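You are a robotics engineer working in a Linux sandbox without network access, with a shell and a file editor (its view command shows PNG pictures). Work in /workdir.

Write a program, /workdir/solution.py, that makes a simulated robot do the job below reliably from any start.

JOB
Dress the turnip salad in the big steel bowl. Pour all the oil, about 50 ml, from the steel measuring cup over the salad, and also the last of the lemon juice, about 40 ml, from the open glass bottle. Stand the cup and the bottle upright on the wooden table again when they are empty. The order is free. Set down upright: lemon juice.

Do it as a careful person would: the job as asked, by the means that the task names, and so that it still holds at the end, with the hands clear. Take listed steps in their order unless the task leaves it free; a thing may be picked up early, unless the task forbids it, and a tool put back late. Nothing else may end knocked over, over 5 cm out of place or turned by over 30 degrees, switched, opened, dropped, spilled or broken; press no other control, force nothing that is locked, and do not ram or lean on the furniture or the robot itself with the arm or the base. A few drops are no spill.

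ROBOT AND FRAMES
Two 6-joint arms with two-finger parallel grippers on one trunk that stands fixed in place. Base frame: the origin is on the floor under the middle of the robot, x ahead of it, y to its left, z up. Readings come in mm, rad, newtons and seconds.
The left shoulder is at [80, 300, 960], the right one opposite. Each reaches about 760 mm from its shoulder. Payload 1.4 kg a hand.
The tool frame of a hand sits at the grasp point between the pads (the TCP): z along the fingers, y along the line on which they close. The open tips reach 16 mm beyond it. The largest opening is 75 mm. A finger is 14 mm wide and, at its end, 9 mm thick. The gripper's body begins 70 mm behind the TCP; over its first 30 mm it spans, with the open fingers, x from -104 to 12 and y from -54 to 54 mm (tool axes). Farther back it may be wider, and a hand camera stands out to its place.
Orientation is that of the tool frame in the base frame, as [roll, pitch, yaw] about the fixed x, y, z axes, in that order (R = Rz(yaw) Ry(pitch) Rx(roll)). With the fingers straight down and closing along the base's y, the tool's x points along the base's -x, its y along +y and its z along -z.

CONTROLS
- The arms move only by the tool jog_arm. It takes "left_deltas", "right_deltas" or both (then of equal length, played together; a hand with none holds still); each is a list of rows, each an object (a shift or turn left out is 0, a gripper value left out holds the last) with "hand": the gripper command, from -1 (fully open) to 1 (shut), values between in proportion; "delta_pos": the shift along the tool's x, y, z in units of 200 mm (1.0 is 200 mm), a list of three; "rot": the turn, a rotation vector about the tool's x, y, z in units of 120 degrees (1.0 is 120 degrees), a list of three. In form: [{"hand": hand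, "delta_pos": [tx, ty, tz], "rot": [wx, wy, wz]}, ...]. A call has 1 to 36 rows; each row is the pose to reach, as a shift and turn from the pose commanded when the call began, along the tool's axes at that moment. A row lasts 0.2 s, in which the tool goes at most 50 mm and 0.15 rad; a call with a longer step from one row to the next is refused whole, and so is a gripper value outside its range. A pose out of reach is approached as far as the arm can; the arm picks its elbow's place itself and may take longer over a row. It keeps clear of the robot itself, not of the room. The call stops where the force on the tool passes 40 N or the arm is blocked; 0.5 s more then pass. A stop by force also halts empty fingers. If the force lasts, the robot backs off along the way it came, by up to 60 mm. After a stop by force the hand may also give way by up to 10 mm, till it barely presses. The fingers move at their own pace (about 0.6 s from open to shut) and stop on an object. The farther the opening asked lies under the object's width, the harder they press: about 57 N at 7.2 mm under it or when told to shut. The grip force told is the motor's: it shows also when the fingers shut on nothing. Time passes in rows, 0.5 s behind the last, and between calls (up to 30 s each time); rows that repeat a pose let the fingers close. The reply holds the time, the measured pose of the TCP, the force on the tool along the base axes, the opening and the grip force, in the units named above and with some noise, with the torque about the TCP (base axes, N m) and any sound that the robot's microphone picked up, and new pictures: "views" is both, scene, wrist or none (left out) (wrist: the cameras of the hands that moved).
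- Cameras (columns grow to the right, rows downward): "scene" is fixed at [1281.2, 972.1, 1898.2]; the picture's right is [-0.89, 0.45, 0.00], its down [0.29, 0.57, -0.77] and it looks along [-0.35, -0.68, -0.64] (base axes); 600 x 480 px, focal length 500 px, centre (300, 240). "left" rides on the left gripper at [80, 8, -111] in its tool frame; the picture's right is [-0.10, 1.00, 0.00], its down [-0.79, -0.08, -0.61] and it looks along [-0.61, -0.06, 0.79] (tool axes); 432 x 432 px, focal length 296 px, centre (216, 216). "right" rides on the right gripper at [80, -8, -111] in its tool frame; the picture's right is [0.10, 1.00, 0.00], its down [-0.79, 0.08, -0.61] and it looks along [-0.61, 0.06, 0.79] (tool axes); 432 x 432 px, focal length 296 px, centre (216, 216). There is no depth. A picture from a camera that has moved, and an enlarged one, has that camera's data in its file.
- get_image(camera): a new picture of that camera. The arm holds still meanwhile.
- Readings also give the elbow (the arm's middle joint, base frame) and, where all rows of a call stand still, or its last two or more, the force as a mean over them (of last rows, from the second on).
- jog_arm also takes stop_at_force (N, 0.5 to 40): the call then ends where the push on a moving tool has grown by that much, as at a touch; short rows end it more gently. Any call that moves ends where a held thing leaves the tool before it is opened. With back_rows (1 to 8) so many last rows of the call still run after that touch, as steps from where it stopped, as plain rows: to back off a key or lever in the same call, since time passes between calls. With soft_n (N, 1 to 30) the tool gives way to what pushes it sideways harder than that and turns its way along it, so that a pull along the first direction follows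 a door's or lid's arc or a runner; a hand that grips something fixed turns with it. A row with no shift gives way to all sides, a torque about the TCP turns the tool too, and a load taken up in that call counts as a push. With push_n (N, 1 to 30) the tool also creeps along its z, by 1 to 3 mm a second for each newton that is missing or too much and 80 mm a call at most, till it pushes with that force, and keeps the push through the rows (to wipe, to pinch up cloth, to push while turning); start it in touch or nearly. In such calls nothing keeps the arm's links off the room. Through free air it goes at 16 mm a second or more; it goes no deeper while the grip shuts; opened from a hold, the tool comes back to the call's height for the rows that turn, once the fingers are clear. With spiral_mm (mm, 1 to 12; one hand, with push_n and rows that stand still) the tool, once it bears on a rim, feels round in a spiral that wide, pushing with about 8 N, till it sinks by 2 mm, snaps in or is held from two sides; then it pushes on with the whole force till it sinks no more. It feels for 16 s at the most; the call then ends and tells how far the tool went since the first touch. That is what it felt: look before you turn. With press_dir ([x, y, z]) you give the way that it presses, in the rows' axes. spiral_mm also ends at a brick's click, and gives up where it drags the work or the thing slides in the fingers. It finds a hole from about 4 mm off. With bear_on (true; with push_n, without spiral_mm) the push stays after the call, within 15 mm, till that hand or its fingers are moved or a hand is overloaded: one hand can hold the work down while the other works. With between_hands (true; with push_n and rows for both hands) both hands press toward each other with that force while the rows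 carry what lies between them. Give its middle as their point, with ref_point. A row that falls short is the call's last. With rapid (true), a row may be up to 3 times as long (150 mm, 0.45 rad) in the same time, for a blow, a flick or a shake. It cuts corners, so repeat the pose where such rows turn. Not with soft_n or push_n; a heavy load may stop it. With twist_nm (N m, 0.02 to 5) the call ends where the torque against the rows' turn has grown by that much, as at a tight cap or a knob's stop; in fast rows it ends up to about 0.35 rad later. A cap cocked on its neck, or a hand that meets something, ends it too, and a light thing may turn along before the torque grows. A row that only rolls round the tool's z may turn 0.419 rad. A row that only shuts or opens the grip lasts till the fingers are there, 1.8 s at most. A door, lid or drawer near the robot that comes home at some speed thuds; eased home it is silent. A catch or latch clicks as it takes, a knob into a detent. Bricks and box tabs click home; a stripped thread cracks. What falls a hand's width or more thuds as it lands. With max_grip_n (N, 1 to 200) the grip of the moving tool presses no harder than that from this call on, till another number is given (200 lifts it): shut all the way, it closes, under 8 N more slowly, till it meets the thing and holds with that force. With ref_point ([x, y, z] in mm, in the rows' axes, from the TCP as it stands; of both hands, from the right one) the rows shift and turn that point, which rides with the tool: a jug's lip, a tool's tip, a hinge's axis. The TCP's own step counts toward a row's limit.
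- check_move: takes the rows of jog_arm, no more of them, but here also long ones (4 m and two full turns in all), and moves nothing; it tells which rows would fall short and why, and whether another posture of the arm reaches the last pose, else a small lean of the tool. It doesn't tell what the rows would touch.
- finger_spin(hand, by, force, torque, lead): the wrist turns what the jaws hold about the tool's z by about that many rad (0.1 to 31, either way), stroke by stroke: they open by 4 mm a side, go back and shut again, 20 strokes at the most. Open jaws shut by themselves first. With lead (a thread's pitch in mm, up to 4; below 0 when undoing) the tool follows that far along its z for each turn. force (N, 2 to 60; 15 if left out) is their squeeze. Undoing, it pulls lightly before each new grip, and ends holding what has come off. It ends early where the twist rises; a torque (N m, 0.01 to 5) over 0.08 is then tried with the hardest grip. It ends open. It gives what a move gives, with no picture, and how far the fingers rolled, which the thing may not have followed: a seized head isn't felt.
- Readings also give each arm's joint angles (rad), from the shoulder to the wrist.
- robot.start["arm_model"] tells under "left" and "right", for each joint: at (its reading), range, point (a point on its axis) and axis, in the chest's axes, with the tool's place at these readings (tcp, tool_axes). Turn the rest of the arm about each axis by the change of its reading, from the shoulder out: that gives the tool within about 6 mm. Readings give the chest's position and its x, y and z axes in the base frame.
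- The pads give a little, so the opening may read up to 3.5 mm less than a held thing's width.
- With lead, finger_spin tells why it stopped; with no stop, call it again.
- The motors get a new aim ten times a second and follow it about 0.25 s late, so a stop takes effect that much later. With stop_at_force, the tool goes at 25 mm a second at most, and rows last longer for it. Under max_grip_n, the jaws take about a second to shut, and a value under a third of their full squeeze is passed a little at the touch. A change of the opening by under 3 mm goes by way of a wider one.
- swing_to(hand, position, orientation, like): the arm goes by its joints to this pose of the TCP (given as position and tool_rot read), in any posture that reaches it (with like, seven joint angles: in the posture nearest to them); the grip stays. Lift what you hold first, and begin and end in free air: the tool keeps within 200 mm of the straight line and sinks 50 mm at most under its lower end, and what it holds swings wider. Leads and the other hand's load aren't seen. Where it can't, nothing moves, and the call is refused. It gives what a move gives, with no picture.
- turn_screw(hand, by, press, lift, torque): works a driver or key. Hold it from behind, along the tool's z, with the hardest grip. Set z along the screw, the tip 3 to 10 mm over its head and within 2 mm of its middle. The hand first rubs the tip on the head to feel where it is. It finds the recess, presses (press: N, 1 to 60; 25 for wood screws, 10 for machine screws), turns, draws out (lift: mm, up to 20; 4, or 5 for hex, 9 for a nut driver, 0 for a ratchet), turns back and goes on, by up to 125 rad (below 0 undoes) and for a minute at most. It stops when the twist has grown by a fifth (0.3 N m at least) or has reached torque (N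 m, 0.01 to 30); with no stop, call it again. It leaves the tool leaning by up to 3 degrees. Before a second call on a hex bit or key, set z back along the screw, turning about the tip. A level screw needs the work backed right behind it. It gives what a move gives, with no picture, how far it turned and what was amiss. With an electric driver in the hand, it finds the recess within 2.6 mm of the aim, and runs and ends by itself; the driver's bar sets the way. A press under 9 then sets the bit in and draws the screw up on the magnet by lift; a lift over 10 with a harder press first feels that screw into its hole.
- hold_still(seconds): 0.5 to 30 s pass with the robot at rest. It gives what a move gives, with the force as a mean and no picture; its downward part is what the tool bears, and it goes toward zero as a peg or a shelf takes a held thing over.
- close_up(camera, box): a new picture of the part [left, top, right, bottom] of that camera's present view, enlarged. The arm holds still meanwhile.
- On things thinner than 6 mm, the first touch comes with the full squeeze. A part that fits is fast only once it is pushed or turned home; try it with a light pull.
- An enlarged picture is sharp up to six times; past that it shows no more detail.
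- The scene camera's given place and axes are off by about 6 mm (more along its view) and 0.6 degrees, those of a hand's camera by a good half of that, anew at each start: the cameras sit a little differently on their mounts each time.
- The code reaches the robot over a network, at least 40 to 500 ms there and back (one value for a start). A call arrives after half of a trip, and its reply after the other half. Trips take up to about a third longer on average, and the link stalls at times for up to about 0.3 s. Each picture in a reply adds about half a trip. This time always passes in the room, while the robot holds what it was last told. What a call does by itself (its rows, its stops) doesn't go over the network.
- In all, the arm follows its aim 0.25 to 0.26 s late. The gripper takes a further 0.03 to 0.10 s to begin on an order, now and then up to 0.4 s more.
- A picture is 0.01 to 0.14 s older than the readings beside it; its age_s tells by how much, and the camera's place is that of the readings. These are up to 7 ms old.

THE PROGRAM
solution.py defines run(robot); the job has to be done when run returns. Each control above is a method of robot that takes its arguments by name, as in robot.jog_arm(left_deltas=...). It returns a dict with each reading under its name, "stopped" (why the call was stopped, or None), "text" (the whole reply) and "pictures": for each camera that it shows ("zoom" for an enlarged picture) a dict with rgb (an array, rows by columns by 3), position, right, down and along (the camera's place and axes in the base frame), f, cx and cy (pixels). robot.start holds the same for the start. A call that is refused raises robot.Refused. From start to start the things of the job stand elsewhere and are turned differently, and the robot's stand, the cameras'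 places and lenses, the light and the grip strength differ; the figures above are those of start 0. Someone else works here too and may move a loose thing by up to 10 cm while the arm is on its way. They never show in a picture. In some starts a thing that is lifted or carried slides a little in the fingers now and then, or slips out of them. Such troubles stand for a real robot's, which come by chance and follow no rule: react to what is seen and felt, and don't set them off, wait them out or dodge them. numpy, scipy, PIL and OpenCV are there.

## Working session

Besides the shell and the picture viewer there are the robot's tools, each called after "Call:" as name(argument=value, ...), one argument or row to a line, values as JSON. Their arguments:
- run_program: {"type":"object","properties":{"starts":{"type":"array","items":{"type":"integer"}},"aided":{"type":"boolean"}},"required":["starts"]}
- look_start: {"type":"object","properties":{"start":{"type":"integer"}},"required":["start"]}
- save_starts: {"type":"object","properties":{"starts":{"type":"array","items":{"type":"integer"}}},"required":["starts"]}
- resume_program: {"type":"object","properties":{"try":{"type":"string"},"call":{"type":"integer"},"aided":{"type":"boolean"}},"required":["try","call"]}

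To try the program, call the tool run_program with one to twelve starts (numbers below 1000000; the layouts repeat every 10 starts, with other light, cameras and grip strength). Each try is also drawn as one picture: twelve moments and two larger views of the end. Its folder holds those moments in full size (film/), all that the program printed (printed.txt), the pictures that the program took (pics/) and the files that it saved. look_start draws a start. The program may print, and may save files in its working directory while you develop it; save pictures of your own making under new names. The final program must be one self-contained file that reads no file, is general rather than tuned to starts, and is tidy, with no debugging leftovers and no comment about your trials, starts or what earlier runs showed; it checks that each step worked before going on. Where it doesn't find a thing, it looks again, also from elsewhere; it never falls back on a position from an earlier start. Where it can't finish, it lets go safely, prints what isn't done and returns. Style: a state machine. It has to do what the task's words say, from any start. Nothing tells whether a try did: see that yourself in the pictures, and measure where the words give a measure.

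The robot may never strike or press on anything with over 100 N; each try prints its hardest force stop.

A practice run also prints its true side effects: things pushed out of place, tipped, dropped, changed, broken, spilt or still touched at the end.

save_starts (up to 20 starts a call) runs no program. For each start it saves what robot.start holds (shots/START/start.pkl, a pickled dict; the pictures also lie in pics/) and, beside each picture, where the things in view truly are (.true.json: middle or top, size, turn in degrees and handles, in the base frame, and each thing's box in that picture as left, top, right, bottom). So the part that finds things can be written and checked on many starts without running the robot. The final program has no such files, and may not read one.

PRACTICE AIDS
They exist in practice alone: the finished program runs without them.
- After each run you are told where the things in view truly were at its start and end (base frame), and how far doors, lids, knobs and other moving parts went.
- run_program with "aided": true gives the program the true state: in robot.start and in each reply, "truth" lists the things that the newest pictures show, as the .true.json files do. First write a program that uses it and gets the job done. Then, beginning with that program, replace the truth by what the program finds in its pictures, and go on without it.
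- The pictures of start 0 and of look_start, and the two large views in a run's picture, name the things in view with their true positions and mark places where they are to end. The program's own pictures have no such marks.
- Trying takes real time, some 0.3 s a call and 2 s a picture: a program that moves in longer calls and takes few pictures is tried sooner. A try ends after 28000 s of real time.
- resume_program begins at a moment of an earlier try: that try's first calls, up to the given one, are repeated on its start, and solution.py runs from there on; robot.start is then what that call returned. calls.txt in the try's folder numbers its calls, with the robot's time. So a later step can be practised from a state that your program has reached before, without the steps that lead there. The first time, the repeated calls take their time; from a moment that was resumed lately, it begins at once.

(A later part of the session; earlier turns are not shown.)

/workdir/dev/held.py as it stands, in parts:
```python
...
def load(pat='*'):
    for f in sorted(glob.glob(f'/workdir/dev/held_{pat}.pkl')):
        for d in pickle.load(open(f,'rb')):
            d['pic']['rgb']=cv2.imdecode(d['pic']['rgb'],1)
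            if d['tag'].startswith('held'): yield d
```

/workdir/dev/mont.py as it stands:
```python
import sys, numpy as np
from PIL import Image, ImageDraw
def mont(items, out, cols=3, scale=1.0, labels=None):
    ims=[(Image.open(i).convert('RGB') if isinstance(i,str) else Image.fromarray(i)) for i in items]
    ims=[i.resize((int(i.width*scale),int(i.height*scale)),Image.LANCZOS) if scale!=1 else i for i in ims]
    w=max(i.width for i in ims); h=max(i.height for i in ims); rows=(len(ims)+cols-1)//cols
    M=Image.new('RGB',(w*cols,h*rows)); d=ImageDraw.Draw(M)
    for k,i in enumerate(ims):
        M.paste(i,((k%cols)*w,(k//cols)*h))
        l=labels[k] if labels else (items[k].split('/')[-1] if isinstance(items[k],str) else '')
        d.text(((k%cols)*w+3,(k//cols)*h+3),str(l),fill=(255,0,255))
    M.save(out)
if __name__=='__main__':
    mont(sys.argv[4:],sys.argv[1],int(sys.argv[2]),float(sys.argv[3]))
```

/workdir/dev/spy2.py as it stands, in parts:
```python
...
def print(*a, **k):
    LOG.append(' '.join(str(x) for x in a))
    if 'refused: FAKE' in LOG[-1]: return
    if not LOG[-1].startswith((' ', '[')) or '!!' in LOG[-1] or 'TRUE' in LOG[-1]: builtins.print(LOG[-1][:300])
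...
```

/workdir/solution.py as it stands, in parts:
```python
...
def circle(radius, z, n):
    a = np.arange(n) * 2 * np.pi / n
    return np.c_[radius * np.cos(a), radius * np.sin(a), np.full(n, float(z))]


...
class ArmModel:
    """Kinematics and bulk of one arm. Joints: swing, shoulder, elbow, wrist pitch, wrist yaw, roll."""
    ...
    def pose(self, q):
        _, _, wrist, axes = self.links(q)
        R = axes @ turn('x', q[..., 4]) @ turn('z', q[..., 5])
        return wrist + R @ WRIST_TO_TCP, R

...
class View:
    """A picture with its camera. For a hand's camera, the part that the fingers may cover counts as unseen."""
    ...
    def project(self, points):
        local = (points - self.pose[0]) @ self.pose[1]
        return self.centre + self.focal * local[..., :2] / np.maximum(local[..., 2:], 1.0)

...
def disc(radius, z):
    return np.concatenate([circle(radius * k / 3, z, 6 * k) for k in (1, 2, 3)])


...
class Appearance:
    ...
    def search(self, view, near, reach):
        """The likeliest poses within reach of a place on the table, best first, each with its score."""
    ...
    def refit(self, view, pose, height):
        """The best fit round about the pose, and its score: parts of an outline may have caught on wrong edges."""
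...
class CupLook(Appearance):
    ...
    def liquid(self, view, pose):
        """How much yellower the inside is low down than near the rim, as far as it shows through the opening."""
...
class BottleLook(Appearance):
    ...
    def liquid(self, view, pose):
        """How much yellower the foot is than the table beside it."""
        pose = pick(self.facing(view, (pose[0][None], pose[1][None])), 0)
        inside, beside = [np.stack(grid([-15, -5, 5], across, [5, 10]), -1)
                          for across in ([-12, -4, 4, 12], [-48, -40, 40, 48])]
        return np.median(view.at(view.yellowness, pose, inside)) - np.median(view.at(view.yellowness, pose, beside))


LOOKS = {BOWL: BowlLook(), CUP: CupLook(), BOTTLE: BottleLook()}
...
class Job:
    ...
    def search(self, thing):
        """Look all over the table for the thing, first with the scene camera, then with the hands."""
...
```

View /workdir/v/a.png

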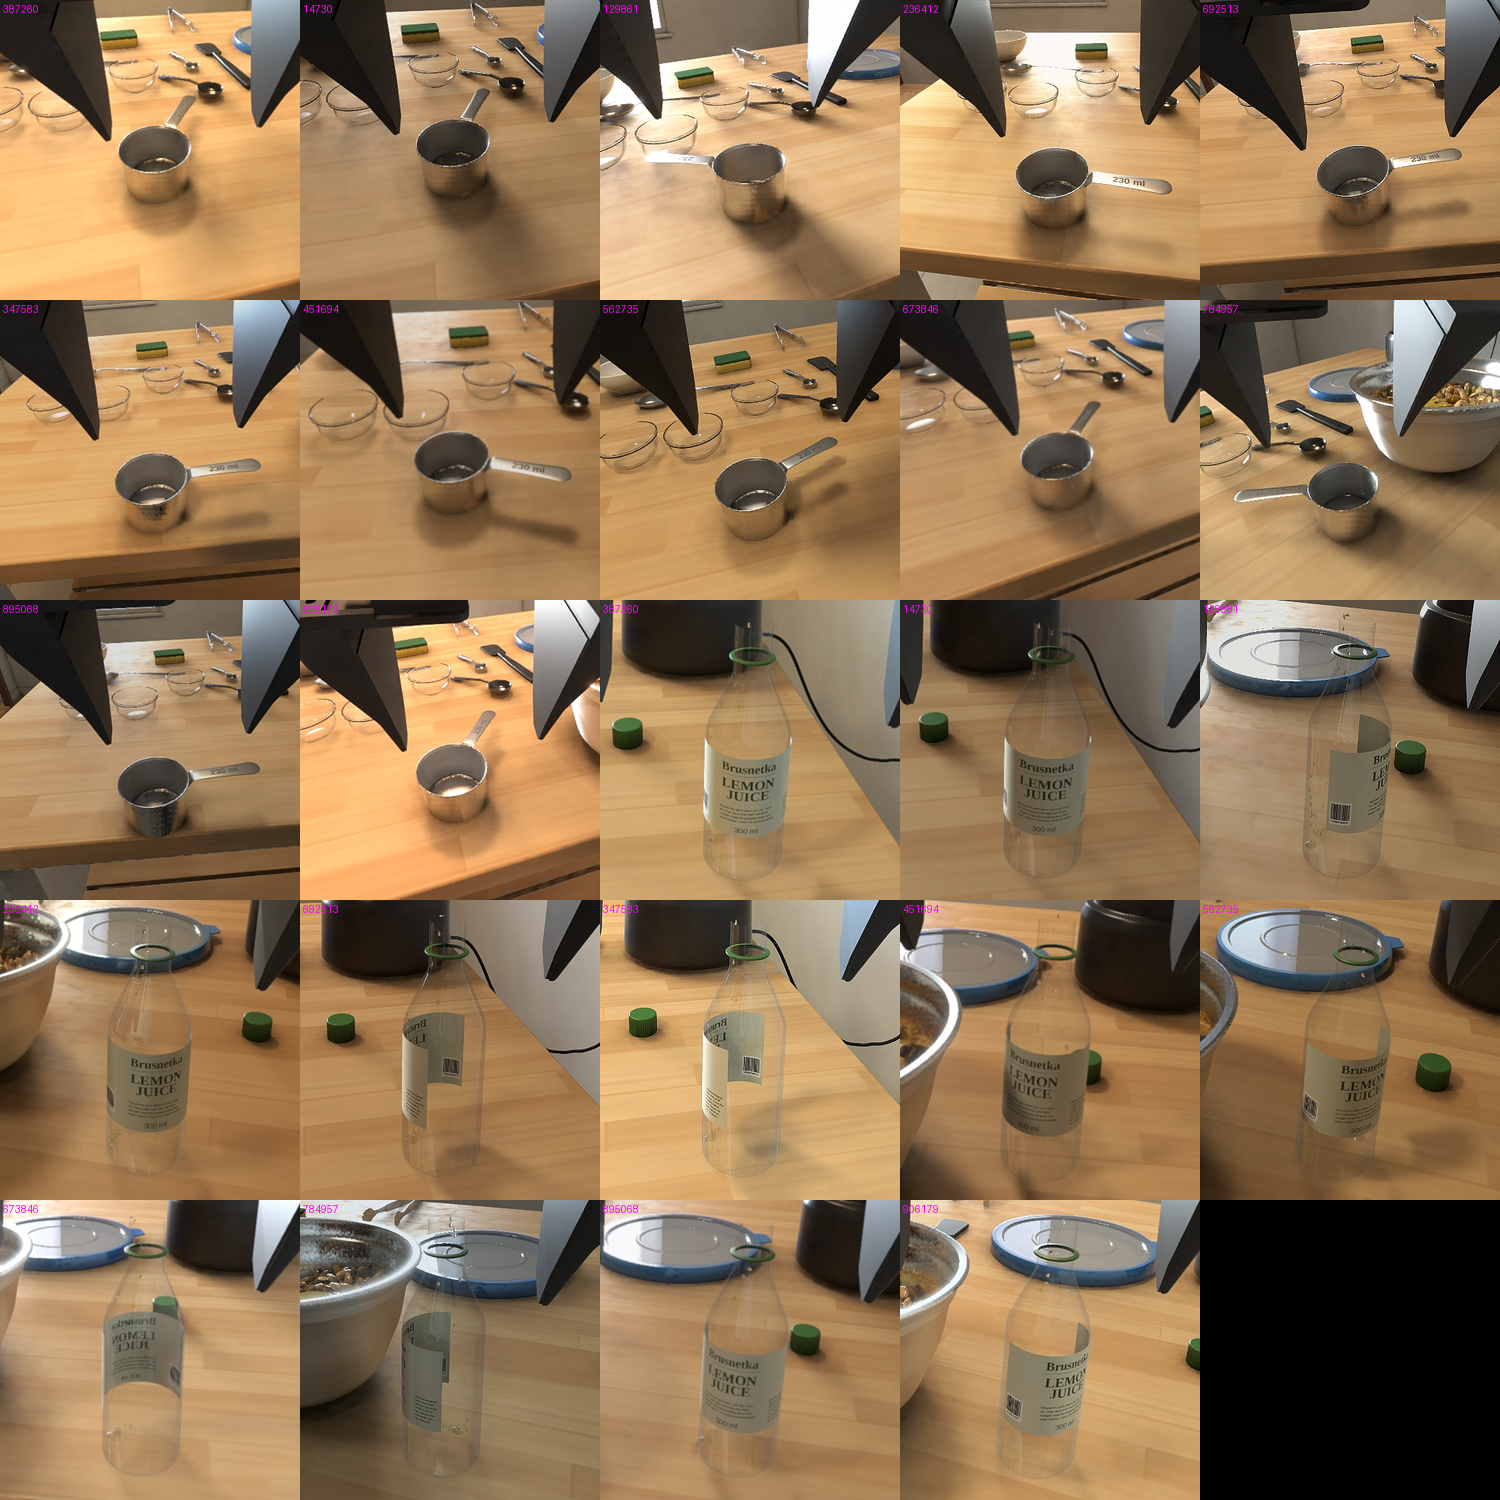

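View /workdir/v/b.png

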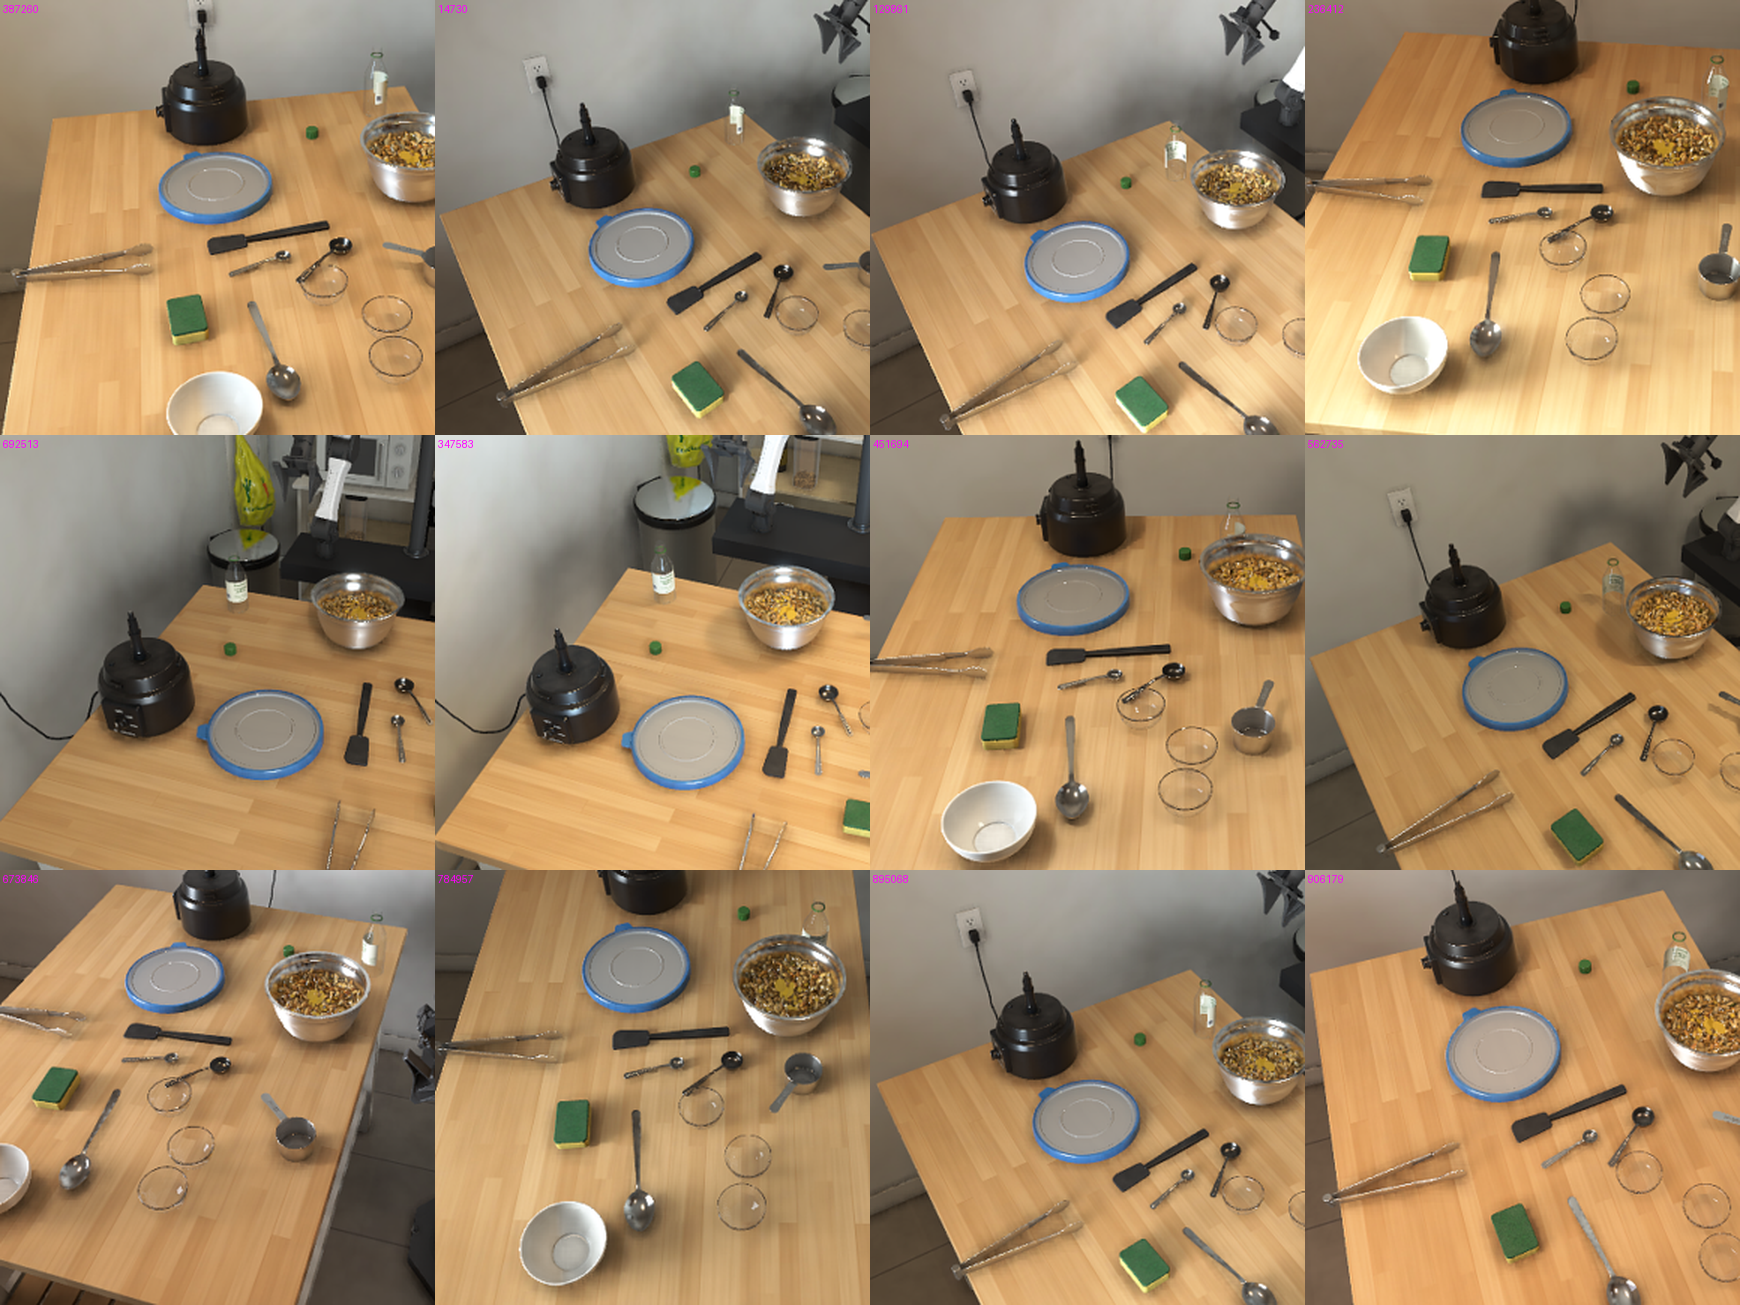

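```bash
cd /workdir; cat > dev/t_floor.py <<'E'
import sys, glob, json, os, numpy as np
from PIL import Image
sys.path.insert(0,'/workdir/dev'); sys.path.insert(0,'/workdir')
sys.dont_write_bytecode=True
from mont import mont
import solution as S
END={100020:(656,219,-27),203451:(577,397,65),315672:(489,255,-90),426783:(482,196,-73),537894:(536,278,-105),648905:(522,262,-68),759016:(546,295,-62),860127:(563,186,52),971238:(487,292,-80),82349:(547,240,-52),
14730:(650,228,-27),129861:(576,373,61),236412:(491,251,-96),347583:(478,189,-87),451694:(528,278,-109),562735:(521,258,-69),673846:(544,315,-40),784957:(562,207,57),895068:(460,288,-86),906179:(547,241,-39),387260:(645,225,-32),692513:(492,202,-84)}
look=S.LOOKS[S.CUP]; ims=[];labs=[]
def view(f,arm):
    j=json.load(open(f[:-4]+'.json')); j['rgb']=np.array(Image.open(f).convert('RGB')); return S.View(j,arm)
def nlow(v,pose):
    eye=(v.pose[0]-pose[0])@pose[1]
    wall=np.concatenate([S.circle(36,z,48) for z in range(2,46,2)]+[S.disc(30,2)])
    t=wall+(eye-wall)*(look.height-wall[:,2:])/(eye[2]-wall[:,2:]); wall=wall[np.hypot(*t[:,:2].T)<look.radius-4]
    return (wall[:,2]<12).sum(), wall[:,2].min(), np.degrees(np.arctan2(eye[2]-52,np.hypot(*eye[:2])))
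for d in sorted(glob.glob('/workdir/runs/02[56]_start*'),key=lambda d:int(d.split('start')[1])%10):
    st=int(d.split('start')[1]); fs=sorted(glob.glob(d+'/pics/*.png'),key=lambda f:int(os.path.basename(f).split('_')[0]))
    J=[json.load(open(f[:-4]+'.json')) if os.path.exists(f[:-4]+'.json') else None for f in fs]
    hand=[i for i,f in enumerate(fs) if f.endswith('zoom.png') and J[i]['position'][2]<1600]
    lastleft=max(i for i,f in enumerate(fs) if f.endswith('left.png'))
    nxt=min(i for i in range(lastleft+1,len(fs)) if i not in hand)
    x,y,a=END[st]; near=np.array([x-43.5*np.cos(np.radians(a)),y-43.5*np.sin(np.radians(a)),890.])
    v=view(fs[nxt-1],S.ArmModel('left')); p=look.refit(v,look.search(v,near,100)[0][0],890)[0]
    out='%7d hand low %d minz %.0f elev %.0f'%(st,*nlow(v,p))+' liq %.3f'%look.liquid(v,p)
    best=None
    for i in range(nxt,len(fs)):
        if fs[i].endswith('zoom.png') and i not in hand:
            w=view(fs[i],None); px=w.project(near+26*S.UP)
            if np.abs(px-w.size/2).max()<70 and (best is None or w.focal>best[0].focal): best=w,fs[i]
    if best:
        w=best[0]; p=look.refit(w,look.search(w,near,100)[0][0],890)[0]
        out+=' | scene low %d minz %.0f elev %.0f'%nlow(w,p)+' liq %.3f'%look.liquid(w,p)
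        if st%10==1:
            first=[f for i,f in enumerate(fs[:nxt]) if f.endswith('zoom.png') and i not in hand and np.abs(view(f,None).project(near+26*S.UP)-[300,240]).max()<120]
            ims+=[max(first[:2],key=lambda f:view(f,None).focal),best[1]]; labs+=['%d before'%st,'%d after'%st]
    print(out,flush=True)
mont(ims,'/workdir/v/a.png',2,1.0,labs)
E
python dev/t_floor.py
```

```text
 387260 hand low 74 minz 2 elev 39 liq 0.003 | scene low 58 minz 2 elev 39 liq 0.002
  14730 hand low 72 minz 2 elev 39 liq 0.000 | scene low 78 minz 2 elev 45 liq 0.000
 100020 hand low 70 minz 2 elev 38 liq -0.001 | scene low 67 minz 2 elev 41 liq -0.003
 203451 hand low 40 minz 2 elev 32 liq 0.001 | scene low 85 minz 2 elev 47 liq 0.001
 129861 hand low 33 minz 2 elev 32 liq 0.001 | scene low 81 minz 2 elev 46 liq -0.001
 315672 hand low 83 minz 2 elev 42 liq -0.001 | scene low 74 minz 2 elev 45 liq 0.000
 236412 hand low 81 minz 2 elev 41 liq -0.001 | scene low 83 minz 2 elev 47 liq -0.004
 426783 hand low 97 minz 2 elev 45 liq 0.000 | scene low 41 minz 2 elev 36 liq 0.002
 692513 hand low 85 minz 2 elev 43 liq 0.000 | scene low 24 minz 4 elev 34 liq 0.001
 347583 hand low 94 minz 2 elev 44 liq 0.002 | scene low 65 minz 2 elev 41 liq 0.002
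 537894 hand low 73 minz 2 elev 39 liq -0.001 | scene low 92 minz 2 elev 50 liq -0.002
 451694 hand low 81 minz 2 elev 41 liq 0.001 | scene low 71 minz 2 elev 43 liq 0.001
 562735 hand low 89 minz 2 elev 43 liq 0.001 | scene low 89 minz 2 elev 49 liq -0.000
 648905 hand low 90 minz 2 elev 44 liq 0.001 | scene low 100 minz 2 elev 53 liq -0.000
 673846 hand low 72 minz 2 elev 39 liq -0.001 | scene low 97 minz 2 elev 53 liq -0.003
 759016 hand low 76 minz 2 elev 40 liq 0.001 | scene low 125 minz 2 elev 66 liq 0.001
 860127 hand low 80 minz 2 elev 41 liq 0.000 | scene low 71 minz 2 elev 43 liq 0.000
 784957 hand low 78 minz 2 elev 40 liq 0.002 | scene low 104 minz 2 elev 56 liq 0.002
 971238 hand low 78 minz 2 elev 41 liq 0.000 | scene low 108 minz 2 elev 58 liq 0.000
 895068 hand low 88 minz 2 elev 43 liq -0.001 | scene low 82 minz 2 elev 47 liq 0.000
  82349 hand low 71 minz 2 elev 39 liq -0.000 | scene low 68 minz 2 elev 42 liq 0.003
 906179 hand low 95 minz 2 elev 45 liq -0.002 | scene low 107 minz 2 elev 58 liq 0.002
```

View /workdir/v/a.png

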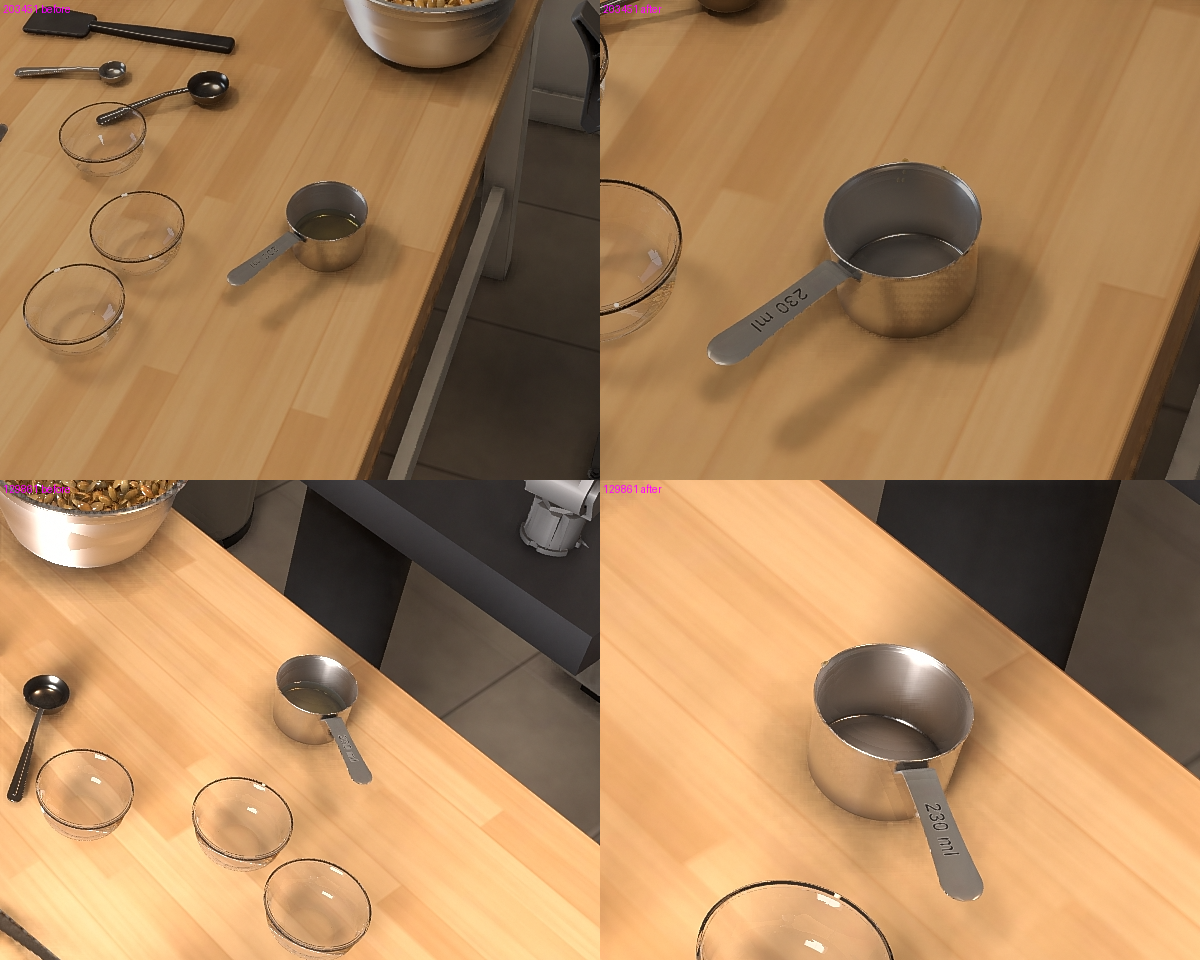

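```bash
cd /workdir; rm -rf __pycache__; cmp solution.py runs/026_start692513/solution.py && echo "final = tested file"
```

```text
final = tested file
```

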